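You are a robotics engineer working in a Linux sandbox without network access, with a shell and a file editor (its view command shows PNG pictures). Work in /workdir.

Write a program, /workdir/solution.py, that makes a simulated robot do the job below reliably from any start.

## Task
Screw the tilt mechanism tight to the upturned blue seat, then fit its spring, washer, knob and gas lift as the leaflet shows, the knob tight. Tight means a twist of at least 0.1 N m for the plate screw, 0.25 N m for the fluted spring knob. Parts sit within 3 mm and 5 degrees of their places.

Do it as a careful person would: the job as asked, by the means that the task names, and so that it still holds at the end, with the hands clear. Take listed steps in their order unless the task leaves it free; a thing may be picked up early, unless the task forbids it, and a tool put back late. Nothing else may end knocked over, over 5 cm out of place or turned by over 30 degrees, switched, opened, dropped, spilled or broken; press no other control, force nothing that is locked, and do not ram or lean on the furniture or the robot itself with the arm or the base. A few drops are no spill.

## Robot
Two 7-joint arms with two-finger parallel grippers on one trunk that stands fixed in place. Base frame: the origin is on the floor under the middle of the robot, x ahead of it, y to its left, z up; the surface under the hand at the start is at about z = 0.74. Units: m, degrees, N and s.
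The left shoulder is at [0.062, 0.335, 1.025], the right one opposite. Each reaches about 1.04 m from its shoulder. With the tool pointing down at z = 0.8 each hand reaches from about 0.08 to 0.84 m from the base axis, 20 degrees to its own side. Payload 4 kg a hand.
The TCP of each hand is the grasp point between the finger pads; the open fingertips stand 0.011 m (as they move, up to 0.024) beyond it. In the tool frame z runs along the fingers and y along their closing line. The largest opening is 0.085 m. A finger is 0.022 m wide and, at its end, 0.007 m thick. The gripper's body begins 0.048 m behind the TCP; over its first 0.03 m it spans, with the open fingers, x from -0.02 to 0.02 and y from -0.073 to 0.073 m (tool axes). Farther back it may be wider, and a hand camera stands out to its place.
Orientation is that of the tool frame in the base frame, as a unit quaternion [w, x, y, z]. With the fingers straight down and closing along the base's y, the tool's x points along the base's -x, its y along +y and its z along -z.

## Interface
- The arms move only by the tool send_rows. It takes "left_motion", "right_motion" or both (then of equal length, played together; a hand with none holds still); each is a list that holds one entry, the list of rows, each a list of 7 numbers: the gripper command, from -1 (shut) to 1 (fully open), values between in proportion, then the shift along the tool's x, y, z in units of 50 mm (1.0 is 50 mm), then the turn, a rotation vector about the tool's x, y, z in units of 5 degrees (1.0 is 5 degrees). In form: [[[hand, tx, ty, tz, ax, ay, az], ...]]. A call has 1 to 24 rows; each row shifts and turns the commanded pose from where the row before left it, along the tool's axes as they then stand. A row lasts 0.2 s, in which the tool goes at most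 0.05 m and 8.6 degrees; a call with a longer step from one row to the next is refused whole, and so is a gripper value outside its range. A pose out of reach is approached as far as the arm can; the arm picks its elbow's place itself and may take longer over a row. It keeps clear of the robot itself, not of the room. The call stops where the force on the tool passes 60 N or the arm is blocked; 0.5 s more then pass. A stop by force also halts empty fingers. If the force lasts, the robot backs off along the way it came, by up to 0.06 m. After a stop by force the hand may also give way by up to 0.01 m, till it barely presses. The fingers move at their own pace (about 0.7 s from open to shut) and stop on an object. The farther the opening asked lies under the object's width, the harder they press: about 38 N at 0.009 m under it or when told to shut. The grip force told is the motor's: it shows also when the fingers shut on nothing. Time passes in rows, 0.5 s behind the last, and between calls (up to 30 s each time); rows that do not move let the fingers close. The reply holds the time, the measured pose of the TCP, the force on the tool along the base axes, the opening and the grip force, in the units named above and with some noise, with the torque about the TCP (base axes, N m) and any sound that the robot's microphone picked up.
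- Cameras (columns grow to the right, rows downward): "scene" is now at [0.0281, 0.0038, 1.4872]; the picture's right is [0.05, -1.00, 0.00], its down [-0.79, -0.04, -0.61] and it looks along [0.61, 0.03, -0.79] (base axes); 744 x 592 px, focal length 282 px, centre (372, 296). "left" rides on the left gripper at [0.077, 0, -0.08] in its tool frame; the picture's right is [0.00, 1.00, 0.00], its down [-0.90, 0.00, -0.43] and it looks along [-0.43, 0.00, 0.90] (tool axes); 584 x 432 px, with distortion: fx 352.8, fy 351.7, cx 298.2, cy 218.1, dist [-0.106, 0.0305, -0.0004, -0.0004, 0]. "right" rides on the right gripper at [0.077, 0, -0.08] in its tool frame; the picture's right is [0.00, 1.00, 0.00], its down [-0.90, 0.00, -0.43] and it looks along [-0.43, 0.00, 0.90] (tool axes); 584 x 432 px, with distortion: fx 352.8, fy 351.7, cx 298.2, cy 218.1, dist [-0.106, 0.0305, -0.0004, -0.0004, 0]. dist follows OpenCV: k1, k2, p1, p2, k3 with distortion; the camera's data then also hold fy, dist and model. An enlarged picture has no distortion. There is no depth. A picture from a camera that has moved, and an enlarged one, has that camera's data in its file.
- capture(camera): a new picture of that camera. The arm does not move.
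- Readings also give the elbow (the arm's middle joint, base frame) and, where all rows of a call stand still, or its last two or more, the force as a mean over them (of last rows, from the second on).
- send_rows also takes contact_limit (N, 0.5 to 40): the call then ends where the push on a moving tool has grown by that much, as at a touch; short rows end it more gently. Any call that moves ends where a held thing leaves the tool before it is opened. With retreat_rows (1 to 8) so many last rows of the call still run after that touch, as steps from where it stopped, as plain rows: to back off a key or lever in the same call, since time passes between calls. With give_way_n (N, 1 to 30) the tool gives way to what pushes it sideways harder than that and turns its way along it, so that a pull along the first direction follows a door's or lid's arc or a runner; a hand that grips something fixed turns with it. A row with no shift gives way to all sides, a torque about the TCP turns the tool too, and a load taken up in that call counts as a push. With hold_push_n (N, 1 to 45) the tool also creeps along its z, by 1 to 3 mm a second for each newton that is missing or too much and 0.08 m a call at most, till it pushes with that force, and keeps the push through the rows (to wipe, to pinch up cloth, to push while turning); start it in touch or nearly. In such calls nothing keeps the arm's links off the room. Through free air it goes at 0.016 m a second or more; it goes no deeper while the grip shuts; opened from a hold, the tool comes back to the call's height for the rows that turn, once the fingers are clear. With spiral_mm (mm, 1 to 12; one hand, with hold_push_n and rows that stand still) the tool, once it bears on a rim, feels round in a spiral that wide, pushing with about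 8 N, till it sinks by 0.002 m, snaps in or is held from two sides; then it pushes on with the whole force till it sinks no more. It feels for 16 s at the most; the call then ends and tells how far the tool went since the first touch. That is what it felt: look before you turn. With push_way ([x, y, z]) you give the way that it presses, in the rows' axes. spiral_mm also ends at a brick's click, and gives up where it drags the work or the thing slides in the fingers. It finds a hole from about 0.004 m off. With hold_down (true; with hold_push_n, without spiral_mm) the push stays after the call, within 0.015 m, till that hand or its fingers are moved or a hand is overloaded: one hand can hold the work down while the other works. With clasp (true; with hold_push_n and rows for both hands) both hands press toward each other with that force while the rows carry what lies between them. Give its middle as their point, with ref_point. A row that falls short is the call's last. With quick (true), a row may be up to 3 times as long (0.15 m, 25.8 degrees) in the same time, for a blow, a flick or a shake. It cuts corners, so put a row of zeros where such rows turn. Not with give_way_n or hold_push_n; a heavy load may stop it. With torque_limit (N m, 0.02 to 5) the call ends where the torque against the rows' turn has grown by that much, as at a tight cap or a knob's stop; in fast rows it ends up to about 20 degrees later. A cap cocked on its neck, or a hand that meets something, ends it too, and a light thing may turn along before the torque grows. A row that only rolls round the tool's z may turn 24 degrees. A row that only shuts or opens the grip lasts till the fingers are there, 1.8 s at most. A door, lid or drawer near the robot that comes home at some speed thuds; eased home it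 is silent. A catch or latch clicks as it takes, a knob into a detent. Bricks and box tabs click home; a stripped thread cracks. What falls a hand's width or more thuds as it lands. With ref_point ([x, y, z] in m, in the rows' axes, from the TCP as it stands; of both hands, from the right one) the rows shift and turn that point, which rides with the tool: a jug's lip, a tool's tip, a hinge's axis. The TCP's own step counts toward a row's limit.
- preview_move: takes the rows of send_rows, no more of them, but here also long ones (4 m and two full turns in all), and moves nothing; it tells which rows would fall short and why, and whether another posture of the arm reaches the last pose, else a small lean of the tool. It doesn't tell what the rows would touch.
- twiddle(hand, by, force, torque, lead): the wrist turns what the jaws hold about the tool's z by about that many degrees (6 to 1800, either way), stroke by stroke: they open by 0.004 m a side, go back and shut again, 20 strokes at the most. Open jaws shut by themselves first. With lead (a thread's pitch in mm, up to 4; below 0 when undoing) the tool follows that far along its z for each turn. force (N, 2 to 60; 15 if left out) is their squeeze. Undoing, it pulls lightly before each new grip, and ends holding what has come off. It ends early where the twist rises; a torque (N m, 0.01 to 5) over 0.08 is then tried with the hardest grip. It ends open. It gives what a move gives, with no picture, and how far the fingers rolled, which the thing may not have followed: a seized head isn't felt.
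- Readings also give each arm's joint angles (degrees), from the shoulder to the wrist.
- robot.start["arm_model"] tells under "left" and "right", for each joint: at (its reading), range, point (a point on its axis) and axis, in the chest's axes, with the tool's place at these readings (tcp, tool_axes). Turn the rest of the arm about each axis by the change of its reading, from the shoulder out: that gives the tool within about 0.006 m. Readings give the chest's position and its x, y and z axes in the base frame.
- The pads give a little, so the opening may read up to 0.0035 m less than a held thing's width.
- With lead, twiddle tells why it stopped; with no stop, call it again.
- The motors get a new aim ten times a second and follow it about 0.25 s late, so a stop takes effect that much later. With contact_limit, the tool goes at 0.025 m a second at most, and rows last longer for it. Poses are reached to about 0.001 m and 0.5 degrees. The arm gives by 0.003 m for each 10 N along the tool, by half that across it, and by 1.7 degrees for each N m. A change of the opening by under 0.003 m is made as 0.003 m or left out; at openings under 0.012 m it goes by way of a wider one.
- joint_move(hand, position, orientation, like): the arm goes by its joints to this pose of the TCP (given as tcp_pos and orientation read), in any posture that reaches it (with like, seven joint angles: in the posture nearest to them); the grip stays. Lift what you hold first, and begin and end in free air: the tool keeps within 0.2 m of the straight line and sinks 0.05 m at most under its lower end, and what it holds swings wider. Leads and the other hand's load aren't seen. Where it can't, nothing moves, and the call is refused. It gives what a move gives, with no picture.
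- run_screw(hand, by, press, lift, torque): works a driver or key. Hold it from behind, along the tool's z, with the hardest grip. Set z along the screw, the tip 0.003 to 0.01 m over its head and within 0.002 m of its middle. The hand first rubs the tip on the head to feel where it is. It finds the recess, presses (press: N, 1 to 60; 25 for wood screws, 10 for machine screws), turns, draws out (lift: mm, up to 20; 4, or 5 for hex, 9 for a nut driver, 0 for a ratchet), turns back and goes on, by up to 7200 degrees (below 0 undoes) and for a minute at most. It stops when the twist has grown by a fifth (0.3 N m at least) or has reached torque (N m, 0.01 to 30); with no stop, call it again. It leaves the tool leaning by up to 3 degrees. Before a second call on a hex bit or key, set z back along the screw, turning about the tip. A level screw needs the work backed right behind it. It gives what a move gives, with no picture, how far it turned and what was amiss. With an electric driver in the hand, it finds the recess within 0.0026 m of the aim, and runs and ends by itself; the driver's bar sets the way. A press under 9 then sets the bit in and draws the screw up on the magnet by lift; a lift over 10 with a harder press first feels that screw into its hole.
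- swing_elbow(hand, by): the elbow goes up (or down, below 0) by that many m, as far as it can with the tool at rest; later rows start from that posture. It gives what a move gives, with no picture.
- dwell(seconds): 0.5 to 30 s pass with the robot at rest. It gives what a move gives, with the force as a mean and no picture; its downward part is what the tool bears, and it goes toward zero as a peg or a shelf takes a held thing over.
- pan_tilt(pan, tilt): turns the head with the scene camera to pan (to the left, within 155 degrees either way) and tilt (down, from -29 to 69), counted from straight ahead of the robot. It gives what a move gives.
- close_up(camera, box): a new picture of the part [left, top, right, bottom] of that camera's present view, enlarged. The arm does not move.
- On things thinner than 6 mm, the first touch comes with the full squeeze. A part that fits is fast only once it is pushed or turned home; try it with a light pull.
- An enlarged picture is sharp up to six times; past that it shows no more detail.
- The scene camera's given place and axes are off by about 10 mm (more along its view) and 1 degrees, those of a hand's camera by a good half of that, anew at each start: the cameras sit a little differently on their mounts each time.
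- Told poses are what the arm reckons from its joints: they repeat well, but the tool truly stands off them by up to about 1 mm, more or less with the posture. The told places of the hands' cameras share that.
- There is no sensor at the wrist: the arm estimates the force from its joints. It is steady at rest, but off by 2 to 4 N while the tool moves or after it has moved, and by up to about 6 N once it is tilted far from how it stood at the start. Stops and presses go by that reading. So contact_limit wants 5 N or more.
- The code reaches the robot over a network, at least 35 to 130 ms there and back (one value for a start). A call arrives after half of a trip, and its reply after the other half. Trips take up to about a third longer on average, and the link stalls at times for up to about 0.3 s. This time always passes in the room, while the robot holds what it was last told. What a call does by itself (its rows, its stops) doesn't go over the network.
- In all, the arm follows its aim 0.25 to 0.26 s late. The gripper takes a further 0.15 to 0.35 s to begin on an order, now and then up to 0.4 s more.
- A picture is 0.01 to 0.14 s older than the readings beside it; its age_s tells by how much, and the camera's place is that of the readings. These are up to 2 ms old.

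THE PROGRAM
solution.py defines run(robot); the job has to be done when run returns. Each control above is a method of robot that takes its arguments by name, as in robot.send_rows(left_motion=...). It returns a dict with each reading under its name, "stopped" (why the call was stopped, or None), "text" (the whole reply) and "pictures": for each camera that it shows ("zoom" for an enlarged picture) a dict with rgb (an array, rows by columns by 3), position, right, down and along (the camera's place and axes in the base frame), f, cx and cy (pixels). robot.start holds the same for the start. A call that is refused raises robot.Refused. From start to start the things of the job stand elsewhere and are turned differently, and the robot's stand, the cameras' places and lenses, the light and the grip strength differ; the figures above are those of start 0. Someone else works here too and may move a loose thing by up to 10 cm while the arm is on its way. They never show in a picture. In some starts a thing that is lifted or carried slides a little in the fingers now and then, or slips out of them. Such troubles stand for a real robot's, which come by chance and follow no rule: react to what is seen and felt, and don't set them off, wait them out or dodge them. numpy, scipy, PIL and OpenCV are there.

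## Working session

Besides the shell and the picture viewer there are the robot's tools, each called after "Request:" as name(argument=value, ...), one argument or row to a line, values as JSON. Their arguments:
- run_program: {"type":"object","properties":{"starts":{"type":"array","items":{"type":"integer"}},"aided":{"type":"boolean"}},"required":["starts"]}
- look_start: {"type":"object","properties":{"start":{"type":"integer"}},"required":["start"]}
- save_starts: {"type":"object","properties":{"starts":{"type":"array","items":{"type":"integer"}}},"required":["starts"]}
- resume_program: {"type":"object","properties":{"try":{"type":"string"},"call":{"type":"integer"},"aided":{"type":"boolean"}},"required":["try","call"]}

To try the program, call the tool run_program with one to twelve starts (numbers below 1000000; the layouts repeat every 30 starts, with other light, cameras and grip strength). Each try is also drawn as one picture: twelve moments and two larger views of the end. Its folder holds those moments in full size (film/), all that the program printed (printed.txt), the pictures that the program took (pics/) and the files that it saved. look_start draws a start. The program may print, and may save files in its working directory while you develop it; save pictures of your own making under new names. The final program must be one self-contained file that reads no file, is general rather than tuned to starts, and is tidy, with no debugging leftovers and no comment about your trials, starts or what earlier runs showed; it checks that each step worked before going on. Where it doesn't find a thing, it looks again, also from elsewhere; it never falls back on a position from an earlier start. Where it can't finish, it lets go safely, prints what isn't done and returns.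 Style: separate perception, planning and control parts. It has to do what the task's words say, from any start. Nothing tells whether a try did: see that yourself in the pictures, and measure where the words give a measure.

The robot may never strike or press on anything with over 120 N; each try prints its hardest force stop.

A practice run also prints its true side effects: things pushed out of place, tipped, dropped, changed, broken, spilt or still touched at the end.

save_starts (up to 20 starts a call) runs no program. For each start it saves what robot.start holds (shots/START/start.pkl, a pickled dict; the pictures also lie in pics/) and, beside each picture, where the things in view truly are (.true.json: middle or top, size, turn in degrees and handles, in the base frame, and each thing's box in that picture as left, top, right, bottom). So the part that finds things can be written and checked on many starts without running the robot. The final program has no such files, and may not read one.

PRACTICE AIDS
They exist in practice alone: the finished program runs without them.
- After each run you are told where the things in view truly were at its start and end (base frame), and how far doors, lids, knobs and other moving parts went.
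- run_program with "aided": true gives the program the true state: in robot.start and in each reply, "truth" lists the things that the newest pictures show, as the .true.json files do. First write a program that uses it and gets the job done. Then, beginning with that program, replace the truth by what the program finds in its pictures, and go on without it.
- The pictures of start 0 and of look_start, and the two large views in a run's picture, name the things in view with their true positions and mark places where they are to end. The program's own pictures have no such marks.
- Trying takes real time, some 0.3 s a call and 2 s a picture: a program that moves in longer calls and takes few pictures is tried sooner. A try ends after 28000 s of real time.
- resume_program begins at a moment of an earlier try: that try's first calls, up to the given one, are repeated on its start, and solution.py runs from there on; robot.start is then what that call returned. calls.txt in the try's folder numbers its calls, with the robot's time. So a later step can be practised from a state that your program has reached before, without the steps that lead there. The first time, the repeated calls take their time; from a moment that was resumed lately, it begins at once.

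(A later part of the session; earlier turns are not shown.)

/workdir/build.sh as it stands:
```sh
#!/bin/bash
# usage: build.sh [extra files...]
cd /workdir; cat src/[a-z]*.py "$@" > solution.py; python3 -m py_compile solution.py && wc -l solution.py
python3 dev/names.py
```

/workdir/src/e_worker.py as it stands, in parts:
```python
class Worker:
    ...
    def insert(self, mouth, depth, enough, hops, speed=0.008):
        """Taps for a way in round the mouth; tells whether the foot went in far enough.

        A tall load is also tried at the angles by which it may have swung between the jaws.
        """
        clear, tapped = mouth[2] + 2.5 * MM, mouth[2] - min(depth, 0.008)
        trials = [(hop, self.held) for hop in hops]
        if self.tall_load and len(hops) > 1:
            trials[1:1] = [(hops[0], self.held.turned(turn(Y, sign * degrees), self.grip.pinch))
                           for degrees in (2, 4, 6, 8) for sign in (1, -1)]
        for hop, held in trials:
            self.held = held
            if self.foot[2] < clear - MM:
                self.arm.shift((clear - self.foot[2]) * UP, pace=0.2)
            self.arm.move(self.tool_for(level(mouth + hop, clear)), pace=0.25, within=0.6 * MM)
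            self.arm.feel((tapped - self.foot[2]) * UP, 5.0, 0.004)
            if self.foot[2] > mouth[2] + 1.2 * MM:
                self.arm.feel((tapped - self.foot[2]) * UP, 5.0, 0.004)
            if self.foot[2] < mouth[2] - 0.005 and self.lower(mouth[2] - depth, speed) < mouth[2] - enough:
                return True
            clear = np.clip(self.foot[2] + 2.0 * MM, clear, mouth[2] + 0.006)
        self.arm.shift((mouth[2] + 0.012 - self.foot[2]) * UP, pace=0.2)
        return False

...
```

```bash
cd /workdir && cat src/c1_kin.py src/d_control.py; grep -n -i "truth\|open(\|pickle\|debug\|start 0\|trial\|earlier" solution.py
```

```text
# ======================================================================================
# Planning
# ======================================================================================

JOINT_FREEDOM = np.array([1, 1, 0.15, 1, 1, 1, 1])


class Kinematics:
    """The joint model of one arm; every method works on a batch of postures (radians)."""

    def __init__(self, model, chest):
        self.points = chest(model["point"])
        self.axes = unit(np.array(model["axis"]) @ chest.R.T)
        self.home = np.radians(model["at"])
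        self.low, self.high = np.radians(model["range"]).T
        self.tool = chest @ Pose(model["tcp"], spin(rotvec(np.array(model["tool_axes"]).T)))
        self.shoulder = self.points[1]
        self.hand_length = norm(self.tool.p - self.points[5])
        self.skew = np.cross(np.eye(3)[None], self.axes[:, None])

    def stretch(self, pose):
        """How far the wrist is from the shoulder with the tool at the pose."""
        return norm(pose.p - self.hand_length * pose.axis - self.shoulder)

    def forward(self, q):
        """Tool positions, tool axes, Jacobians and joint positions."""
        R = np.tile(np.eye(3), (len(q), 1, 1))
        t = np.zeros((len(q), 3))
        joints, axes = [], []
        for point, axis, K, a in zip(self.points, self.axes, self.skew, (q - self.home).T):
            joints.append(R @ point + t)
            axes.append(R @ axis)
            a = a[:, None, None]
            R = R @ (np.eye(3) + np.sin(a) * K + (1 - np.cos(a)) * (K @ K))
            t = joints[-1] - R @ point
        p = R @ self.tool.p + t
        joints, axes = np.stack(joints, 1), np.stack(axes, 1)
        jacobian = np.concatenate([np.cross(axes, p[:, None] - joints), axes], 2)
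        return p, R @ self.tool.R, jacobian.transpose(0, 2, 1), joints

    def step(self, q, p, R, damping=1e-4, freedom=1.0):
        """One least-motion step toward the poses; also the error that stood before it."""
        now_p, now_R, J, _ = self.forward(q)
        error = np.concatenate([p - now_p, rotvec(R @ now_R.transpose(0, 2, 1))], 1)
        Jt = (J * freedom).transpose(0, 2, 1)
        dq = (Jt @ np.linalg.solve(J @ Jt + damping * np.eye(6), error[..., None]))[..., 0]
        dq /= np.maximum(1.0, np.abs(dq).max(1) / 0.5)[:, None]
        return q + dq, norm(error)

    def postures(self, pose, count=48):
        """Postures within the joints' ranges that put the tool at the pose."""
        rng = np.random.default_rng(0)
        q = rng.uniform(self.low, self.high, (count, 7))
        q[:, 0] *= 0.5
        q[:, 1] = rng.uniform(0.0, 1.1, count)
        q[:, 2] *= 0.45
        for _ in range(30):
            q, error = self.step(q, pose.p, pose.R[None], 1e-3)
            q = wrap(q, 2 * np.pi)
            q[:, 3] = np.clip(q[:, 3], self.low[3], self.high[3] + 0.1)
        return q[(error < 2e-3) & (self.margin(q) > 0)]

    def margin(self, q):
        """Degrees left to the nearest end of a joint's range, a straight elbow being one."""
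        room = np.degrees(np.minimum(q - self.low, self.high - q))
        room[:, 3] = np.minimum(room[:, 3], (np.degrees(q[:, 3]) - 6) / 1.5)
        return room.min(1)

    def comfort(self, q):
        """The margin, lessened where the elbow hangs low or swings in toward the trunk."""
        elbow = self.forward(q)[3][:, 3] - self.shoulder
        inward = -elbow[:, 1] * np.sign(self.shoulder[1])
        trunk = np.hypot(np.maximum(0.335 - inward, 0), np.maximum(elbow[:, 0], 0))
        return np.minimum.reduce([self.margin(q), (elbow[:, 2] - 0.08) * 150,
                                  (trunk - 0.17) * 200, (elbow[:, 0] + 0.2) * 150])

    def follow(self, q, poses):
        """Postures after straight moves through the poses, and the least comfort on the way."""
        least = self.comfort(q)
        for a, b in zip(poses, poses[1:]):
            distance, degrees = a.gap(b)
            count = int(max(distance / 0.03, degrees / 6)) + 1
            for share in np.arange(1, count + 1) / count:
                pose = a.toward(b, share)
                before = q
                for _ in range(3):
                    q, error = self.step(q, pose.p, pose.R[None], freedom=JOINT_FREEDOM)
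                whirl = np.degrees(np.abs(q - before).max(1))
                least = np.minimum.reduce([least, self.comfort(q), 50 - whirl,
                                           np.where(error < 2e-3, 90, -90)])
        return q, least



# ======================================================================================
# Control
# ======================================================================================

ROW_SHIFT, ROW_TURN, MOST_ROWS = 0.05, 5.0, 24
HAND_PICTURE = dict(f=352.0, centre=np.array([298.0, 218.0]), size=np.array([584, 432]))


class Link:
    """The robot together with its newest readings."""

    def __init__(self, robot):
        self.robot = robot
        self.readings = robot.start

    def call(self, control, **arguments):
        try:
            reply = getattr(self.robot, control)(**arguments)
        except self.robot.Refused as refusal:
            raise Failure(f"{control} was refused: {refusal}") from refusal
        if "left_tcp_pos" in reply:
            self.readings = reply
        return reply

    def close_up(self, camera, box):
        return self.call("close_up", camera=camera, box=[int(v) for v in box])["pictures"]["zoom"]

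    def overview(self, corners):
        """The scene camera's view of the space between the corners."""
        picture = self.call("capture", camera="scene")["pictures"]["scene"]
        view = View(picture, camera_pose(picture))
        uv = view.project(corners).clip(0, view.size)
        picture = self.close_up("scene", np.r_[uv.min(0), uv.max(0)])
        return View(picture, camera_pose(picture))


class Arm:
    """One arm with its jaws and its camera."""

    def __init__(self, link, side, model):
        self.link, self.side = link, side
        chest = Pose(link.readings["chest position"], np.array(link.readings["chest axes"]).T)
        self.kinematics = Kinematics(model, chest)
        self.asked = self.opening
        self.mount = MOUNT

    def read(self, name):
        return np.array(self.link.readings[f"{self.side}_{name}"], float)

    @property
    def pose(self):
        axes = Rotation.from_quat(np.roll(self.read("orientation"), -1)).as_matrix()
        return Pose(self.read("tcp_pos"), axes)

    @property
    def posture(self):
        return np.radians(self.read("joint angles"))[None]

    @property
    def opening(self):
        return float(self.read("opening"))

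    @property
    def force(self):
        return self.read("contact_force")

    # ---- Moving ----

    def row(self, step=Pose()):
        jaws = float(np.clip(2 * self.asked / WIDEST - 1, -1, 1))
        return [jaws, *(step.p / ROW_SHIFT).tolist(),
                *(np.degrees(rotvec(step.R)) / ROW_TURN).tolist()]

    def rows(self, poses, pace):
        """Rows along straight lines through the poses, at a share of the top speed."""
        rows, start = [], self.pose
        for goal in poses:
            distance, degrees = start.gap(goal)
            count = int(max(distance / 0.048, degrees / 8.2) / pace) + 1
            marks = [start.toward(goal, k / count) for k in range(count + 1)]
            rows += [self.row(a.inverse() @ b) for a, b in zip(marks, marks[1:])]
            start = goal
        return rows

    def send(self, rows, **options):
        for first in range(0, len(rows), MOST_ROWS):
            motion = {f"{self.side}_motion": [rows[first:first + MOST_ROWS]]}
            reply = self.link.call("send_rows", **motion, **options)
            if reply["stopped"]:
                break
        return reply

    def move(self, *poses, pace=0.8, within=2 * MM, **options):
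        """Goes through the poses and ends at rest on the last."""
        borne = self.force[2]
        for _ in range(3):
            stop = self.send(self.rows(poses, pace) + [self.row()], **options)["stopped"]
            if stop:
                raise Failure(f"the {self.side} arm was stopped: {stop}")
            poses = poses[-1:]
            distance, degrees = self.pose.gap(poses[0])
            if distance < within and degrees < max(0.5, within / MM):
                return
            resting = self.force[2] - borne > 9 and self.pose.p[2] > poses[0].p[2] + MM
            if distance > 0.03 or degrees > 10 or resting:
                break
        if distance > max(within, 2 * MM) or degrees > 2:
            raise Failure(f"the {self.side} arm fell short by {distance / MM:.0f} mm")

    def can_follow(self, poses):
        """Whether the robot itself finds straight moves through the poses within reach."""
        marks = [self.pose, *poses][:MOST_ROWS + 1]
        rows = [self.row(a.inverse() @ b) for a, b in zip(marks, marks[1:])]
        try:
            reply = self.link.call("preview_move", **{f"{self.side}_motion": [rows]})
        except Failure:
            return False
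        return "would fall short" not in str(reply)

    def shift(self, offset, **options):
        self.move(self.pose.shifted(offset), **options)

    def feel(self, offset, limit=6.0, speed=0.01):
        """Creeps by the offset; tells whether a touch ended it."""
        rows = self.rows([self.pose.shifted(offset)], speed * 0.2 / 0.048)
        return bool(self.send(rows, contact_limit=limit)["stopped"])

    def press(self, force, seconds, way=-UP, **options):
        """Pushes with that force along a way given in base axes."""
        return self.send([self.row()] * max(1, round(seconds / 0.2)), hold_push_n=force,
                         push_way=(self.pose.R.T @ way).tolist(), **options)

    def jaws(self, opening):
        self.asked = float(np.clip(opening, 0.0, WIDEST))
        self.send([self.row()])
        return self.opening

    def swing_to(self, pose, posture):
        """Changes the arm's posture; tells whether the robot found a way to do so."""
        quaternion = np.roll(Rotation.from_matrix(pose.R).as_quat(), 1)
        try:
            reply = self.link.call("joint_move", hand=self.side, position=pose.p.tolist(),
                                   orientation=quaternion.tolist(), like=np.degrees(posture).tolist())
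        except Failure:
            return False
        if reply["stopped"]:
            raise Failure(f"the {self.side} arm was stopped: {reply['stopped']}")
        return True

    # ---- Looking ----

    def calibrate(self):
        """Finds where the camera sits from pictures of the pads at known openings."""
        pictures, openings = [], []
        for opening, box in PAD_PICTURES:
            if abs(opening - self.opening) > 2 * MM:
                self.jaws(opening)
            pictures.append(self.link.close_up(self.side, box))
            openings.append(self.opening)
        mount, share = find_mount(pictures, openings)
        if share > 0.55:
            self.mount = mount
        return share > 0.55

    def look(self, point=None, half=0.05):
        """A view of the surroundings of the point, or all that the camera sees."""
        size = HAND_PICTURE["size"]
        middle, reach = size / 2, size / 2
        if point is not None:
            local = (self.pose @ self.mount).inverse()(point)
            scale = HAND_PICTURE["f"] / max(local[2], 0.03)
            reach = size / 2 * np.clip(2 * scale * half / size[1], 1 / 6, 1)
            middle = np.clip(HAND_PICTURE["centre"] + scale * local[:2], reach, size - reach)
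        picture = self.link.close_up(self.side, np.r_[middle - reach, middle + reach].round())
        tool = Pose(self.pose.p, camera_pose(picture).R @ MOUNT.R.T)
        fingers = grown(joined(*finger_shapes(self.opening)), 0.5 * MM)
        return View(picture, tool @ self.mount).without(moved(fingers, tool))
2109:        trials = [(hop, self.held) for hop in hops]
2111:            trials[1:1] = [(hops[0], self.held.turned(turn(Y, sign * degrees), self.grip.pinch))
2113:        for hop, held in trials:
```

```bash
cd /workdir && sed -i 's/\btrials\b/attempts/g' src/e_worker.py && sed -i 's/^            attempts\[1:1\] = \[(hops\[0\], self.held.turned(turn(Y, sign \* degrees), self.grip.pinch))$/&/; s/^                           for degrees in (2, 4, 6, 8) for sign in (1, -1)\]/                             for degrees in (2, 4, 6, 8) for sign in (1, -1)]/' src/e_worker.py && ./build.sh && sed -n 2105,2116p solution.py && cp src/* old/v049/ && cp solution.py old/solution_v049.py && python3 dev/dry.py 5 | tail -1; md5sum solution.py
```

```text
2899 solution.py

        A tall load is also tried at the angles by which it may have swung between the jaws.
        """
        clear, tapped = mouth[2] + 2.5 * MM, mouth[2] - min(depth, 0.008)
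        attempts = [(hop, self.held) for hop in hops]
        if self.tall_load and len(hops) > 1:
            attempts[1:1] = [(hops[0], self.held.turned(turn(Y, sign * degrees), self.grip.pinch))
                             for degrees in (2, 4, 6, 8) for sign in (1, -1)]
        for hop, held in attempts:
            self.held = held
            if self.foot[2] < clear - MM:
                self.arm.shift((clear - self.foot[2]) * UP, pace=0.2)
5 END pics 134 joint moves 22 loaded 2 [t=836 n=778 cpu=29]
8ffdff1af0ef26814ce84a9f0e008487  solution.py
```

Request:
run_program(
  starts=[61,62,63,64,65,66,67,68,69,70,71,72],
  aided=false,
)

```text
start 61: the program ran to its end; ended at 1749 s after 1253 calls; force stops 0; side effects: none; picture: runs/049_start61/film.png
truly, at the start (base frame, m): blue task seat middle [0.648, -0.037, 0.767], turned -90.0 degrees; small tilt mechanism middle [0.608, 0.296, 0.798], turned -90.0 degrees; tilt spring middle [0.568, -0.301, 0.77], turned -90.0 degrees; spring washer middle [0.568, -0.421, 0.762], turned -90.0 degrees; short gas lift middle [0.753, 0.243, 0.871], turned -90.0 degrees; plate screw middle [0.513, -0.459, 0.753], turned -129.0 degrees; plate screw middle [0.597, -0.467, 0.749], turned -122.0 degrees; plate screw middle [0.466, -0.465, 0.744], turned -152.0 degrees; plate screw middle [0.528, -0.325, 0.753], turned -64.0 degrees; fluted spring knob middle [0.633, -0.361, 0.771], turned -90.0 degrees; electric cross screwdriver middle [0.756, -0.319, 0.899], turned -90.0 degrees
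truly, at the end (base frame, m): blue task seat middle [0.648, -0.037, 0.767], turned -90.0 degrees; small tilt mechanism middle [0.688, -0.038, 0.844], turned -90.0 degrees; tilt spring middle [0.647, -0.091, 0.844], turned -90.0 degrees; spring washer middle [0.647, -0.092, 0.868], turned -45.0 degrees; short gas lift middle [0.648, -0.006, 0.945], turned -135.0 degrees; plate screw middle [0.576, -0.125, 0.79], turned 88.0 degrees; plate screw middle [0.698, 0.05, 0.79], turned 176.0 degrees; plate screw middle [0.598, 0.05, 0.79], turned 178.0 degrees; fluted spring knob middle [0.647, -0.091, 0.894], turned -103.0 degrees; knob board middle [0.578, -0.361, 0.753], turned -90.0 degrees
truly, parts that move: way bar (green end pushed in: it drives in; red: o slides from -5 (shut) to 5 (open) mm: 5 at the start, 5 to 5 on the way, 5 at the end; electric cross screwdriver shaft turns from 0 (shut) to 360 (open) degrees: -0.1 at the start, -7659.6 to -0.1 on the way, -7659.6 at the end
Done: finding the parts.
Done: putting the mechanism on the seat.
Done: finding the small parts.
Done: screwing the mechanism tight.
Done: fitting the spring.
Done: fitting the washer.
Done: fitting the knob.
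Done: tightening the knob.
Done: fitting the gas lift.

start 62: the program ran to its end; ended at 1982 s after 1406 calls; force stops 0; side effects: none; picture: runs/049_start62/film.png
truly, at the start (base frame, m): blue task seat middle [0.648, 0.034, 0.767], turned -90.0 degrees; small tilt mechanism middle [0.612, 0.37, 0.798], turned -84.0 degrees; tilt spring middle [0.568, -0.231, 0.77], turned -90.0 degrees; spring washer middle [0.568, -0.351, 0.762], turned -90.0 degrees; short gas lift middle [0.761, 0.332, 0.871], turned -84.0 degrees; plate screw middle [0.615, -0.407, 0.744], turned 74.0 degrees; plate screw middle [0.462, -0.212, 0.744], turned 44.0 degrees; plate screw middle [0.503, -0.356, 0.761], turned 75.0 degrees; fluted spring knob middle [0.633, -0.291, 0.771], turned -90.0 degrees; electric cross screwdriver middle [0.756, -0.248, 0.899], turned -90.0 degrees; knob board middle [0.578, -0.291, 0.753], turned -90.0 degrees; way bar (green end pushed in: it drives in; red: o middle [0.752, -0.248, 0.848], slid to 0.005 (shut -0.005, open 0.005); cross screwdriver middle [0.757, -0.334, 0.841], turned -90.0 degrees
truly, at the end (base frame, m): blue task seat middle [0.647, 0.04, 0.767], turned -90.0 degrees; small tilt mechanism middle [0.687, 0.039, 0.844], turned -90.0 degrees; tilt spring middle [0.648, -0.013, 0.844], turned -90.0 degrees; spring washer middle [0.647, -0.013, 0.868], turned -44.0 degrees; short gas lift middle [0.647, 0.071, 0.945], turned -130.0 degrees; plate screw middle [0.697, 0.126, 0.79], turned -80.0 degrees; plate screw middle [0.575, -0.049, 0.79], turned 43.0 degrees; plate screw middle [0.597, 0.126, 0.79], turned -36.0 degrees; fluted spring knob middle [0.647, -0.014, 0.894], turned -121.0 degrees
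truly, parts that move: way bar (green end pushed in: it drives in; red: o slides from -5 (shut) to 5 (open) mm: 5 at the start, 5 to 5 on the way, 5 at the end; electric cross screwdriver shaft turns from 0 (shut) to 360 (open) degrees: -0.1 at the start, -7723.9 to -0.1 on the way, -7723.9 at the end
Done: finding the parts.
Done: putting the mechanism on the seat.
Done: finding the small parts.
Mishap: something is in the way of the fingers at the screw.
Done: screwing the mechanism tight.
Done: fitting the spring.
Done: fitting the washer.
Done: fitting the knob.
Done: tightening the knob.
Done: fitting the gas lift.

start 63: the program ran to its end; ended at 2179 s after 1497 calls; force stops 0; side effects: none; picture: runs/049_start63/film.png
truly, at the start (base frame, m): blue task seat middle [0.648, 0.034, 0.767], turned -90.0 degrees; small tilt mechanism middle [0.608, 0.367, 0.798], turned -90.0 degrees; tilt spring middle [0.568, -0.231, 0.77], turned -90.0 degrees; spring washer middle [0.568, -0.351, 0.762], turned -90.0 degrees; short gas lift middle [0.753, 0.314, 0.871], turned -90.0 degrees; plate screw middle [0.467, -0.234, 0.744], turned -51.0 degrees; plate screw middle [0.543, -0.304, 0.753], turned -165.0 degrees; plate screw middle [0.503, -0.313, 0.761], turned -90.0 degrees; plate screw middle [0.473, -0.367, 0.749], turned -119.0 degrees; fluted spring knob middle [0.651, -0.446, 0.766], turned 3.0 degrees; electric cross screwdriver middle [0.756, -0.248, 0.899], turned -90.0 degrees; cross screwdriver middle [0.757, -0.334, 0.841], turned -90.0 degrees; knob board middle [0.578, -0.291, 0.753], turned -90.0 degrees; way bar (green end pushed in: it drives in; red: o middle [0.752, -0.248, 0.848], slid to 0.005 (shut -0.005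, open 0.005); electric cross screwdriver shaft middle [0.757, -0.248, 0.795], turned to -0.1 degrees (shut 0.0, open 360.0); tool block middle [0.757, -0.291, 0.775], turned -90.0 degrees
truly, at the end (base frame, m): blue task seat middle [0.648, 0.034, 0.767], turned -90.0 degrees; small tilt mechanism middle [0.688, 0.034, 0.844], turned -90.0 degrees; tilt spring middle [0.648, -0.019, 0.844], turned -90.0 degrees; spring washer middle [0.647, -0.02, 0.868], turned -113.0 degrees; short gas lift middle [0.647, 0.066, 0.945], turned -135.0 degrees; plate screw middle [0.698, 0.121, 0.79], turned 77.0 degrees; plate screw middle [0.72, -0.054, 0.79], turned 156.0 degrees; plate screw middle [0.576, -0.054, 0.79], turned -170.0 degrees; plate screw middle [0.598, 0.121, 0.79], turned 127.0 degrees; fluted spring knob middle [0.648, -0.019, 0.894], turned 63.0 degrees
truly, parts that move: way bar (green end pushed in: it drives in; red: o slides from -5 (shut) to 5 (open) mm: 5 at the start, 5 to 5 on the way, 5 at the end; electric cross screwdriver shaft turns from 0 (shut) to 360 (open) degrees: -0.1 at the start, -14550.4 to -0.1 on the way, -14550.4 at the end
Done: finding the parts.
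Done: putting the mechanism on the seat.
Done: finding the small parts.
Mishap: the electric driver does not go back into its holder.
Mishap: the electric driver does not go back into its holder.
Done: screwing the mechanism tight.
Done: fitting the spring.
Done: fitting the washer.
Done: fitting the knob.
Done: tightening the knob.
Done: fitting the gas lift.

start 64: the program ran to its end; ended at 2045 s after 1562 calls; force stops 0; side effects: none; picture: runs/049_start64/film.png
truly, at the start (base frame, m): blue task seat middle [0.648, 0.105, 0.767], turned -90.0 degrees; small tilt mechanism middle [0.608, 0.438, 0.798], turned -90.0 degrees; tilt spring middle [0.568, -0.16, 0.77], turned -90.0 degrees; spring washer middle [0.568, -0.28, 0.762], turned -90.0 degrees; short gas lift middle [0.753, 0.385, 0.871], turned -90.0 degrees; plate screw middle [0.471, -0.227, 0.748], turned 130.0 degrees; plate screw middle [0.503, -0.241, 0.761], turned -177.0 degrees; plate screw middle [0.636, -0.307, 0.753], turned -144.0 degrees; plate screw middle [0.503, -0.286, 0.761], turned -90.0 degrees; fluted spring knob middle [0.633, -0.22, 0.771], turned -90.0 degrees; electric cross screwdriver middle [0.756, -0.178, 0.899], turned -90.0 degrees; knob board middle [0.578, -0.22, 0.753], turned -90.0 degrees; way bar (green end pushed in: it drives in; red: o middle [0.752, -0.178, 0.848], slid to 0.005 (shut -0.005, open 0.005); cross screwdriver middle [0.757, -0.264, 0.841], turned -90.0 degrees
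truly, at the end (base frame, m): blue task seat middle [0.648, 0.104, 0.767], turned -90.0 degrees; small tilt mechanism middle [0.687, 0.103, 0.844], turned -90.0 degrees; tilt spring middle [0.648, 0.05, 0.844], turned -90.0 degrees; spring washer middle [0.646, 0.051, 0.868], turned -59.0 degrees; short gas lift middle [0.749, 0.366, 0.814], turned -45.0 degrees; plate screw middle [0.598, 0.191, 0.79], turned -167.0 degrees; plate screw middle [0.576, 0.016, 0.79], turned 96.0 degrees; plate screw middle [0.72, 0.016, 0.79], turned 145.0 degrees; plate screw middle [0.698, 0.191, 0.79], turned 158.0 degrees; fluted spring knob middle [0.647, 0.05, 0.894], turned -54.0 degrees
truly, parts that move: way bar (green end pushed in: it drives in; red: o slides from -5 (shut) to 5 (open) mm: 5 at the start, 5 to 5 on the way, 5 at the end; electric cross screwdriver shaft turns from 0 (shut) to 360 (open) degrees: -0.1 at the start, -7678.4 to -0.1 on the way, -7678.4 at the end
Done: finding the parts.
Mishap: the left arm fell short by 8 mm.
While drawing back: the left arm fell short by 4 mm.
Done: putting the mechanism on the seat.
Done: finding the small parts.
Done: screwing the mechanism tight.
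Done: fitting the spring.
Done: fitting the washer.
Done: fitting the knob.
Done: tightening the knob.
Mishap: the gas lift has not gone home.
Mishap: the left arm was stopped: stopped in row 16 (left hand): the arm was blocked; the commanded pose is now the measured one.
While drawing back: the left arm was stopped: stopped in row 3 (left hand): the arm was blocked; the commanded pose is now the measured one.
Mishap: the gas lift does not go back into its holder.
Mishap: the gas lift was not found.
Mishap: the gas lift was not found.
Gave up: the gas lift was not found. Not done: fitting the gas lift.

start 65: the program ran to its end; ended at 1690 s after 1241 calls; force stops 0; side effects: none; picture: runs/049_start65/film.png
truly, at the start (base frame, m): blue task seat middle [0.648, 0.105, 0.767], turned -90.0 degrees; small tilt mechanism middle [0.608, 0.438, 0.798], turned -90.0 degrees; tilt spring middle [0.568, -0.16, 0.77], turned -90.0 degrees; spring washer middle [0.568, -0.28, 0.762], turned -90.0 degrees; short gas lift middle [0.753, 0.385, 0.871], turned -90.0 degrees; plate screw middle [0.525, -0.227, 0.753], turned -172.0 degrees; plate screw middle [0.506, -0.328, 0.749], turned -77.0 degrees; plate screw middle [0.531, -0.19, 0.753], turned 91.0 degrees; plate screw middle [0.606, -0.313, 0.753], turned -139.0 degrees; fluted spring knob middle [0.633, -0.22, 0.771], turned -90.0 degrees; electric cross screwdriver middle [0.756, -0.178, 0.899], turned -90.0 degrees
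truly, at the end (base frame, m): blue task seat middle [0.648, 0.104, 0.767], turned -90.0 degrees; small tilt mechanism middle [0.688, 0.103, 0.844], turned -90.0 degrees; tilt spring middle [0.648, 0.05, 0.844], turned -90.0 degrees; spring washer middle [0.648, 0.05, 0.868], turned 172.0 degrees; short gas lift middle [0.648, 0.135, 0.945], turned -45.0 degrees; plate screw middle [0.598, 0.19, 0.79], turned 124.0 degrees; plate screw middle [0.698, 0.19, 0.79], turned 171.0 degrees; plate screw middle [0.72, 0.015, 0.79], turned 138.0 degrees; plate screw middle [0.576, 0.015, 0.79], turned 95.0 degrees; fluted spring knob middle [0.647, 0.05, 0.894], turned -147.0 degrees
truly, parts that move: way bar (green end pushed in: it drives in; red: o slides from -5 (shut) to 5 (open) mm: 5 at the start, 5 to 5 on the way, 5 at the end; electric cross screwdriver shaft turns from 0 (shut) to 360 (open) degrees: -0.1 at the start, -7746.5 to -0.1 on the way, -7746.5 at the end
Done: finding the parts.
Done: putting the mechanism on the seat.
Done: finding the small parts.
Done: screwing the mechanism tight.
Mishap: the left arm was stopped: stopped in row 1 (left hand): the held thing left the tool; the commanded pose is now the measured one.
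Done: fitting the spring.
Done: fitting the washer.
Done: fitting the knob.
Done: tightening the knob.
Done: fitting the gas lift.

start 66: the program ran to its end; ended at 1483 s after 1067 calls; force stops 0; side effects: none; picture: runs/049_start66/film.png
truly, at the start (base frame, m): blue task seat middle [0.648, 0.105, 0.767], turned -90.0 degrees; small tilt mechanism middle [0.608, 0.438, 0.798], turned -90.0 degrees; tilt spring middle [0.568, -0.16, 0.77], turned -90.0 degrees; spring washer middle [0.568, -0.28, 0.762], turned -90.0 degrees; short gas lift middle [0.753, 0.385, 0.871], turned -90.0 degrees; plate screw middle [0.467, -0.151, 0.744], turned 45.0 degrees; plate screw middle [0.467, -0.216, 0.748], turned 144.0 degrees; plate screw middle [0.69, -0.307, 0.744], turned 7.0 degrees; plate screw middle [0.652, -0.288, 0.753], turned 18.0 degrees; fluted spring knob middle [0.633, -0.22, 0.771], turned -90.0 degrees; knob board middle [0.578, -0.22, 0.753], turned -90.0 degrees; electric cross screwdriver middle [0.756, -0.178, 0.899], turned -90.0 degrees; way bar (green end pushed in: it drives in; red: o middle [0.752, -0.178, 0.848], slid to 0.005 (shut -0.005, open 0.005); cross screwdriver middle [0.757, -0.264, 0.841], turned -90.0 degrees; electric cross screwdriver shaft middle [0.757, -0.178, 0.795], turned to -0.1 degrees (shut 0.0, open 360.0)
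truly, at the end (base frame, m): blue task seat middle [0.647, 0.105, 0.767], turned -90.0 degrees; small tilt mechanism middle [0.688, 0.104, 0.844], turned -90.0 degrees; tilt spring middle [0.647, 0.051, 0.844], turned -90.0 degrees; spring washer middle [0.647, 0.051, 0.868], turned -59.0 degrees; short gas lift middle [0.647, 0.136, 0.945], turned -45.0 degrees; plate screw middle [0.719, 0.016, 0.79], turned -13.0 degrees; plate screw middle [0.575, 0.017, 0.79], turned 132.0 degrees; plate screw middle [0.598, 0.192, 0.79], turned 67.0 degrees; plate screw middle [0.698, 0.192, 0.79], turned 52.0 degrees; fluted spring knob middle [0.647, 0.051, 0.894], turned -95.0 degrees
truly, parts that move: way bar (green end pushed in: it drives in; red: o slides from -5 (shut) to 5 (open) mm: 5 at the start, 5 to 5 on the way, 5 at the end; electric cross screwdriver shaft turns from 0 (shut) to 360 (open) degrees: -0.1 at the start, -7712.7 to -0.1 on the way, -7712.7 at the end
Done: finding the parts.
Done: putting the mechanism on the seat.
Done: finding the small parts.
Done: screwing the mechanism tight.
Done: fitting the spring.
Done: fitting the washer.
Done: fitting the knob.
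Done: tightening the knob.
Done: fitting the gas lift.

start 67: the program ran to its end; ended at 1584 s after 1163 calls; force stops 0; side effects: none; picture: runs/049_start67/film.png
truly, at the start (base frame, m): blue task seat middle [0.648, -0.037, 0.767], turned -90.0 degrees; small tilt mechanism middle [0.608, 0.296, 0.798], turned -90.0 degrees; tilt spring middle [0.568, -0.301, 0.77], turned -90.0 degrees; spring washer middle [0.568, -0.421, 0.762], turned -90.0 degrees; short gas lift middle [0.753, 0.243, 0.871], turned -90.0 degrees; plate screw middle [0.471, -0.422, 0.749], turned -159.0 degrees; plate screw middle [0.522, -0.45, 0.753], turned -18.0 degrees; plate screw middle [0.53, -0.402, 0.753], turned -3.0 degrees; plate screw middle [0.657, -0.457, 0.753], turned -117.0 degrees; fluted spring knob middle [0.633, -0.361, 0.771], turned -90.0 degrees; mechanism board middle [0.638, 0.298, 0.764], turned -90.0 degrees
truly, at the end (base frame, m): blue task seat middle [0.648, -0.037, 0.767], turned -90.0 degrees; small tilt mechanism middle [0.688, -0.038, 0.844], turned -90.0 degrees; tilt spring middle [0.647, -0.09, 0.844], turned -75.0 degrees; spring washer middle [0.648, -0.091, 0.868], turned -89.0 degrees; short gas lift middle [0.648, -0.005, 0.945], turned -135.0 degrees; plate screw middle [0.698, 0.05, 0.79], turned -127.0 degrees; plate screw middle [0.598, 0.05, 0.79], turned 47.0 degrees; plate screw middle [0.576, -0.125, 0.79], turned 145.0 degrees; fluted spring knob middle [0.647, -0.091, 0.894], turned -113.0 degrees; knob board middle [0.578, -0.361, 0.753], turned -90.0 degrees
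truly, parts that move: way bar (green end pushed in: it drives in; red: o slides from -5 (shut) to 5 (open) mm: 5 at the start, 5 to 5 on the way, 5 at the end; electric cross screwdriver shaft turns from 0 (shut) to 360 (open) degrees: -0.1 at the start, -7737 to -0.1 on the way, -7737 at the end
Done: finding the parts.
Done: putting the mechanism on the seat.
Done: finding the small parts.
Mishap: the right arm was stopped: stopped in row 2 (right hand): the held thing left the tool; the commanded pose is now the measured one.
Mishap: the screw was missed.
Mishap: the right arm was stopped: stopped in row 3 (right hand): the held thing left the tool; the commanded pose is now the measured one.
Done: screwing the mechanism tight.
Done: fitting the spring.
Done: fitting the washer.
Done: fitting the knob.
Done: tightening the knob.
Done: fitting the gas lift.

start 68: the program ran to its end; ended at 1976 s after 1392 calls; force stops 0; side effects: none; picture: runs/049_start68/film.png
truly, at the start (base frame, m): blue task seat middle [0.648, 0.034, 0.767], turned -90.0 degrees; small tilt mechanism middle [0.608, 0.367, 0.798], turned -90.0 degrees; tilt spring middle [0.568, -0.231, 0.77], turned -90.0 degrees; spring washer middle [0.568, -0.351, 0.762], turned -90.0 degrees; short gas lift middle [0.753, 0.314, 0.871], turned -90.0 degrees; plate screw middle [0.654, -0.369, 0.753], turned -143.0 degrees; plate screw middle [0.503, -0.269, 0.761], turned -90.0 degrees; plate screw middle [0.471, -0.391, 0.749], turned -149.0 degrees; plate screw middle [0.466, -0.222, 0.744], turned 172.0 degrees; fluted spring knob middle [0.633, -0.291, 0.771], turned -90.0 degrees; electric cross screwdriver middle [0.756, -0.248, 0.899], turned -90.0 degrees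; knob board middle [0.578, -0.291, 0.753], turned -90.0 degrees; cross screwdriver middle [0.757, -0.334, 0.841], turned -90.0 degrees; way bar (green end pushed in: it drives in; red: o middle [0.752, -0.248, 0.848], slid to 0.005 (shut -0.005, open 0.005); electric cross screwdriver shaft middle [0.757, -0.248, 0.795], turned to -0.1 degrees (shut 0.0, open 360.0); tool block middle [0.757, -0.291, 0.775], turned -90.0 degrees
truly, at the end (base frame, m): blue task seat middle [0.647, 0.028, 0.767], turned -90.0 degrees; small tilt mechanism middle [0.687, 0.027, 0.844], turned -90.0 degrees; tilt spring middle [0.647, -0.027, 0.844], turned -121.0 degrees; spring washer middle [0.646, -0.027, 0.868], turned -104.0 degrees; short gas lift middle [0.647, 0.059, 0.945], turned -134.0 degrees; plate screw middle [0.575, -0.06, 0.79], turned -174.0 degrees; plate screw middle [0.697, 0.115, 0.79], turned -51.0 degrees; plate screw middle [0.597, 0.115, 0.79], turned 30.0 degrees; fluted spring knob middle [0.646, -0.026, 0.894], turned -136.0 degrees
truly, parts that move: way bar (green end pushed in: it drives in; red: o slides from -5 (shut) to 5 (open) mm: 5 at the start, 5 to 5 on the way, 5 at the end; electric cross screwdriver shaft turns from 0 (shut) to 360 (open) degrees: -0.1 at the start, -7716.6 to -0.1 on the way, -7716.6 at the end
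Done: finding the parts.
Mishap: the tilt mechanism is not where it was.
Done: putting the mechanism on the seat.
Done: finding the small parts.
Done: screwing the mechanism tight.
Done: fitting the spring.
Done: fitting the washer.
Done: fitting the knob.
Done: tightening the knob.
Done: fitting the gas lift.

start 69: the program ran to its end; ended at 2315 s after 1517 calls; force stops 0; side effects: none; picture: runs/049_start69/film.png
truly, at the start (base frame, m): blue task seat middle [0.683, 0.14, 0.767], turned -90.0 degrees; small tilt mechanism middle [0.643, 0.473, 0.798], turned -90.0 degrees; tilt spring middle [0.603, -0.125, 0.77], turned -90.0 degrees; spring washer middle [0.603, -0.245, 0.762], turned -90.0 degrees; short gas lift middle [0.788, 0.42, 0.871], turned -90.0 degrees; plate screw middle [0.628, -0.296, 0.748], turned -116.0 degrees; plate screw middle [0.488, -0.173, 0.744], turned 123.0 degrees; plate screw middle [0.674, -0.28, 0.753], turned -138.0 degrees; plate screw middle [0.518, -0.281, 0.752], turned -53.0 degrees; fluted spring knob middle [0.668, -0.185, 0.771], turned -90.0 degrees; knob board middle [0.613, -0.185, 0.753], turned -90.0 degrees; electric cross screwdriver middle [0.803, -0.132, 0.899], turned -94.0 degrees
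truly, at the end (base frame, m): blue task seat middle [0.683, 0.139, 0.767], turned -90.0 degrees; small tilt mechanism middle [0.724, 0.139, 0.844], turned -90.0 degrees; tilt spring middle [0.684, 0.086, 0.844], turned -90.0 degrees; spring washer middle [0.684, 0.086, 0.868], turned -90.0 degrees; short gas lift middle [0.683, 0.171, 0.945], turned -60.0 degrees; plate screw middle [0.733, 0.226, 0.79], turned 154.0 degrees; plate screw middle [0.611, 0.051, 0.79], turned -142.0 degrees; plate screw middle [0.755, 0.051, 0.79], turned -176.0 degrees; plate screw middle [0.633, 0.226, 0.79], turned 165.0 degrees; fluted spring knob middle [0.683, 0.086, 0.894], turned -71.0 degrees
truly, parts that move: way bar (green end pushed in: it drives in; red: o slides from -5 (shut) to 5 (open) mm: 5 at the start, 5 to 5 on the way, 5 at the end; electric cross screwdriver shaft turns from 0 (shut) to 360 (open) degrees: -0.1 at the start, -8127.7 to -0.1 on the way, -8127.7 at the end
Done: finding the parts.
Done: putting the mechanism on the seat.
Done: finding the small parts.
Mishap: the screw is not where it was.
Mishap: the electric driver does not go back into its holder.
Mishap: the electric driver does not go back into its holder.
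Done: screwing the mechanism tight.
Done: fitting the spring.
Done: fitting the washer.
Done: fitting the knob.
Done: tightening the knob.
Done: fitting the gas lift.

start 70: the program ran to its end; ended at 1677 s after 1265 calls; force stops 0; side effects: none; picture: runs/049_start70/film.png
truly, at the start (base frame, m): blue task seat middle [0.648, 0.105, 0.767], turned -90.0 degrees; small tilt mechanism middle [0.608, 0.442, 0.798], turned -91.0 degrees; tilt spring middle [0.568, -0.16, 0.77], turned -90.0 degrees; spring washer middle [0.568, -0.28, 0.762], turned -90.0 degrees; short gas lift middle [0.752, 0.385, 0.871], turned -91.0 degrees; plate screw middle [0.473, -0.157, 0.749], turned 155.0 degrees; plate screw middle [0.524, -0.251, 0.753], turned 169.0 degrees; plate screw middle [0.671, -0.308, 0.753], turned -24.0 degrees; plate screw middle [0.617, -0.325, 0.749], turned -86.0 degrees; fluted spring knob middle [0.633, -0.22, 0.771], turned -90.0 degrees; electric cross screwdriver middle [0.759, -0.18, 0.899], turned -89.0 degrees; knob board middle [0.578, -0.22, 0.753], turned -90.0 degrees
truly, at the end (base frame, m): blue task seat middle [0.648, 0.105, 0.767], turned -90.0 degrees; small tilt mechanism middle [0.688, 0.105, 0.844], turned -90.0 degrees; tilt spring middle [0.648, 0.051, 0.844], turned -95.0 degrees; spring washer middle [0.648, 0.052, 0.868], turned 173.0 degrees; short gas lift middle [0.647, 0.136, 0.945], turned -45.0 degrees; plate screw middle [0.698, 0.191, 0.79], turned 24.0 degrees; plate screw middle [0.598, 0.191, 0.79], turned 175.0 degrees; plate screw middle [0.72, 0.016, 0.79], turned 133.0 degrees; plate screw middle [0.576, 0.016, 0.79], turned 5.0 degrees; fluted spring knob middle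 [0.648, 0.051, 0.894], turned -80.0 degrees
truly, parts that move: way bar (green end pushed in: it drives in; red: o slides from -5 (shut) to 5 (open) mm: 5 at the start, 5 to 5 on the way, 5 at the end; electric cross screwdriver shaft turns from 0 (shut) to 360 (open) degrees: -0.1 at the start, -7767 to -0.1 on the way, -7767 at the end
Done: finding the parts.
Done: putting the mechanism on the seat.
Done: finding the small parts.
Mishap: the screw has turned in the fingers.
Done: screwing the mechanism tight.
Mishap: the left arm was stopped: stopped in row 4 (left hand): the held thing left the tool; the commanded pose is now the measured one.
Done: fitting the spring.
Done: fitting the washer.
Done: fitting the knob.
Done: tightening the knob.
Done: fitting the gas lift.

start 71: the program ran to its end; ended at 1546 s after 1177 calls; force stops 0; side effects: none; picture: runs/049_start71/film.png
truly, at the start (base frame, m): blue task seat middle [0.683, 0.14, 0.767], turned -90.0 degrees; small tilt mechanism middle [0.64, 0.477, 0.798], turned -88.0 degrees; tilt spring middle [0.599, -0.125, 0.77], turned -86.0 degrees; spring washer middle [0.607, -0.244, 0.762], turned -86.0 degrees; short gas lift middle [0.786, 0.43, 0.871], turned -88.0 degrees; plate screw middle [0.534, -0.123, 0.761], turned -86.0 degrees; plate screw middle [0.555, -0.304, 0.744], turned 43.0 degrees; plate screw middle [0.506, -0.285, 0.744], turned -141.0 degrees; plate screw middle [0.512, -0.237, 0.749], turned -131.0 degrees; fluted spring knob middle [0.668, -0.18, 0.771], turned -86.0 degrees; knob board middle [0.613, -0.184, 0.753], turned -86.0 degrees; electric cross screwdriver middle [0.79, -0.154, 0.899], turned -91.0 degrees
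truly, at the end (base frame, m): blue task seat middle [0.683, 0.14, 0.767], turned -90.0 degrees; small tilt mechanism middle [0.723, 0.139, 0.844], turned -90.0 degrees; tilt spring middle [0.683, 0.086, 0.844], turned -86.0 degrees; spring washer middle [0.683, 0.086, 0.868], turned -71.0 degrees; short gas lift middle [0.683, 0.171, 0.945], turned -57.0 degrees; plate screw middle [0.611, 0.052, 0.79], turned 146.0 degrees; plate screw middle [0.733, 0.227, 0.79], turned -164.0 degrees; plate screw middle [0.633, 0.227, 0.79], turned -166.0 degrees; fluted spring knob middle [0.683, 0.086, 0.894], turned -64.0 degrees
truly, parts that move: way bar (green end pushed in: it drives in; red: o slides from -5 (shut) to 5 (open) mm: 5 at the start, 5 to 5 on the way, 5 at the end; electric cross screwdriver shaft turns from 0 (shut) to 360 (open) degrees: -0.1 at the start, -7703.4 to -0.1 on the way, -7703.4 at the end
Done: finding the parts.
Done: putting the mechanism on the seat.
Done: finding the small parts.
Done: screwing the mechanism tight.
Done: fitting the spring.
Done: fitting the washer.
Done: fitting the knob.
Done: tightening the knob.
Done: fitting the gas lift.

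start 72: the program ran to its end; ended at 2439 s after 1936 calls; force stops 0; side effects: none; picture: runs/049_start72/film.png
truly, at the start (base frame, m): blue task seat middle [0.648, 0.105, 0.767], turned -90.0 degrees; small tilt mechanism middle [0.605, 0.447, 0.798], turned -93.0 degrees; tilt spring middle [0.568, -0.16, 0.77], turned -90.0 degrees; spring washer middle [0.568, -0.28, 0.762], turned -90.0 degrees; short gas lift middle [0.747, 0.386, 0.871], turned -93.0 degrees; plate screw middle [0.503, -0.154, 0.761], turned -90.0 degrees; plate screw middle [0.472, -0.261, 0.749], turned -135.0 degrees; plate screw middle [0.494, -0.338, 0.744], turned 130.0 degrees; plate screw middle [0.472, -0.134, 0.749], turned 137.0 degrees; fluted spring knob middle [0.633, -0.22, 0.771], turned -90.0 degrees; electric cross screwdriver middle [0.757, -0.183, 0.899], turned -92.0 degrees; knob board middle [0.578, -0.22, 0.753], turned -90.0 degrees; cross screwdriver middle [0.755, -0.269, 0.841], turned -92.0 degrees
truly, at the end (base frame, m): blue task seat middle [0.648, 0.107, 0.767], turned -90.0 degrees; small tilt mechanism middle [0.69, 0.106, 0.844], turned -90.0 degrees; tilt spring middle [0.65, 0.052, 0.844], turned -90.0 degrees; spring washer middle [0.65, 0.053, 0.868], turned -99.0 degrees; short gas lift middle [0.65, 0.137, 0.945], turned -47.0 degrees; plate screw middle [0.577, 0.018, 0.79], turned -176.0 degrees; plate screw middle [0.598, 0.193, 0.79], turned -28.0 degrees; plate screw middle [0.698, 0.194, 0.79], turned 101.0 degrees; fluted spring knob middle [0.65, 0.052, 0.894], turned -100.0 degrees
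truly, parts that move: way bar (green end pushed in: it drives in; red: o slides from -5 (shut) to 5 (open) mm: 5 at the start, 5 to 5 on the way, 5 at the end; electric cross screwdriver shaft turns from 0 (shut) to 360 (open) degrees: -0.1 at the start, -7724.5 to -0.1 on the way, -7724.5 at the end
Done: finding the parts.
Mishap: the left arm was stopped: stopped in row 4 (left hand): the held thing left the tool; the commanded pose is now the measured one.
Done: putting the mechanism on the seat.
Done: finding the small parts.
Mishap: the screw is not where it was.
Mishap: the mechanism has slid.
Done: screwing the mechanism tight.
Done: fitting the spring.
Done: fitting the washer.
Mishap: the right arm fell short by 3 mm.
Mishap: the knob is not where it was.
Done: fitting the knob.
Done: tightening the knob.
Done: fitting the gas lift.
```

View /workdir/runs/049_start64/film.png

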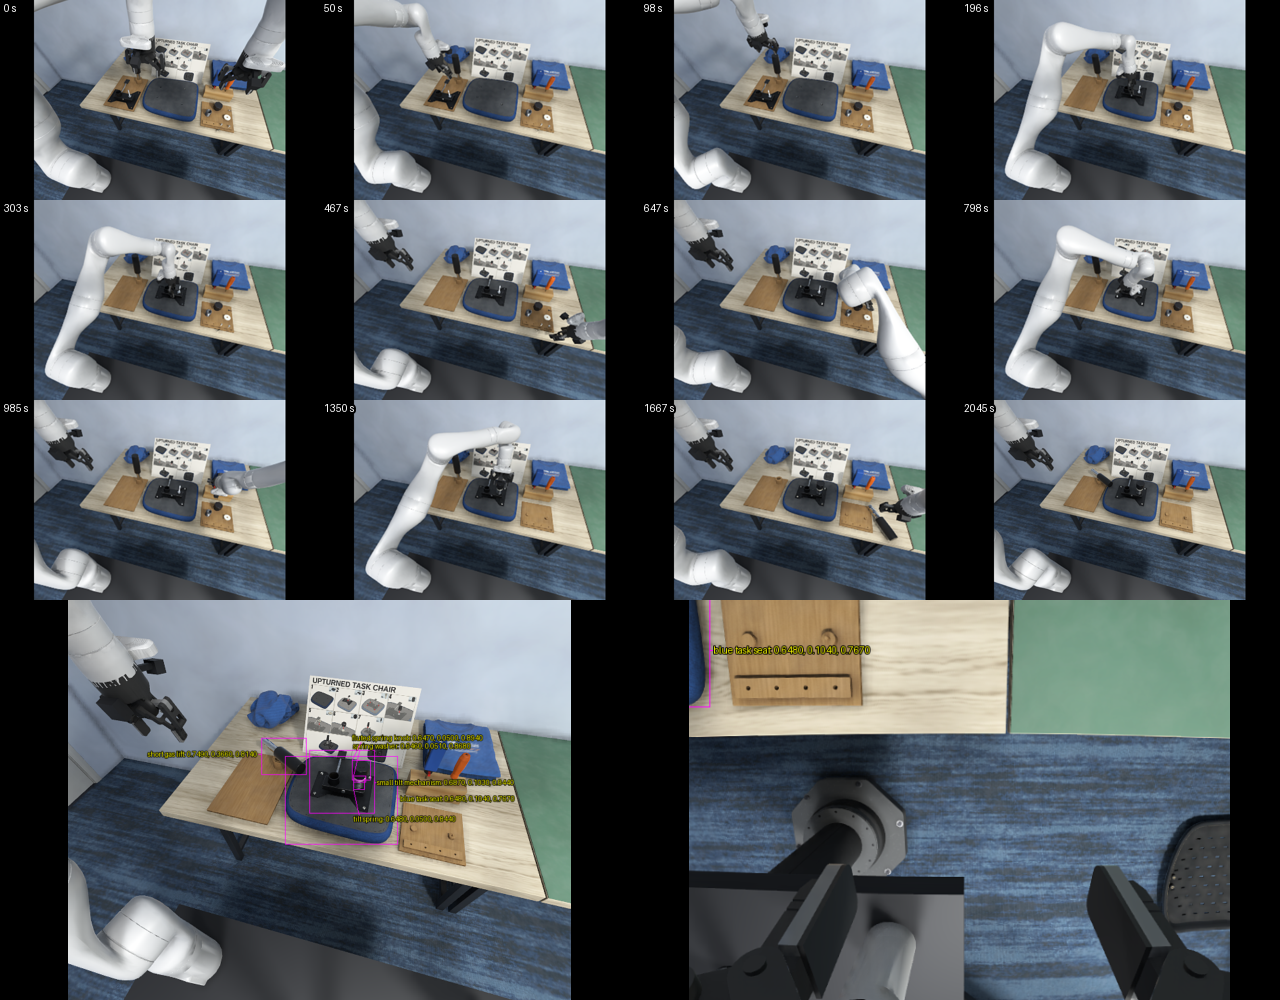

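```bash
cd /workdir; ls runs/049_start64 runs/049_start64/film; ls runs/049_start64/pics | wc -l; ls runs/049_start64/pics | tail -90 | grep png | tr '\n' ' '; tail -330 runs/049_start64/calls.txt | cut -c1-150 | head -20
```

```text
runs/049_start64:
calls.txt
film
film.png
pics
printed.txt
solution.py

runs/049_start64/film:
00_0s.png
01_50s.png
02_98s.png
03_196s.png
04_303s.png
05_467s.png
06_647s.png
07_798s.png
08_985s.png
09_1350s.png
10_1667s.png
11_2045s.png
466
735_zoom.png 744_zoom.png 745_zoom.png 752_zoom.png 757_zoom.png 758_zoom.png 759_zoom.png 777_zoom.png 782_zoom.png 789_zoom.png 791_zoom.png 792_zoom.png 793_zoom.png 807_zoom.png 809_zoom.png 815_zoom.png 817_zoom.png 818_zoom.png 819_zoom.png 836_zoom.png 838_zoom.png 843_zoom.png 845_zoom.png 846_zoom.png 847_zoom.png 863_zoom.png 865_zoom.png 871_zoom.png 872_zoom.png 889_zoom.png 903_zoom.png 905_zoom.png 906_zoom.png 921_zoom.png 923_zoom.png 936_zoom.png 950_zoom.png 952_zoom.png 953_zoom.png 969_zoom.png 971_zoom.png 977_zoom.png 991_zoom.png 993_zoom.png 994_zoom.png 1225 1639.0 s preview_move
1226 1639.1 s preview_move
1227 1640.1 s send_rows
1228 1641.1 s send_rows
1229 1642.1 s send_rows
1230 1643.1 s send_rows
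1231 1644.1 s send_rows
1232 1645.8 s send_rows
1233 1646.5 s send_rows
1234 1647.9 s send_rows
1235 1649.3 s send_rows
1236 1650.5 s send_rows
1237 1650.6 s preview_move
1238 1650.7 s preview_move
1239 1653.0 s send_rows
1240 1653.1 s close_up
1241 1654.9 s send_rows
1242 1655.0 s close_up
1243 1655.2 s preview_move
1244 1655.3 s preview_move
```

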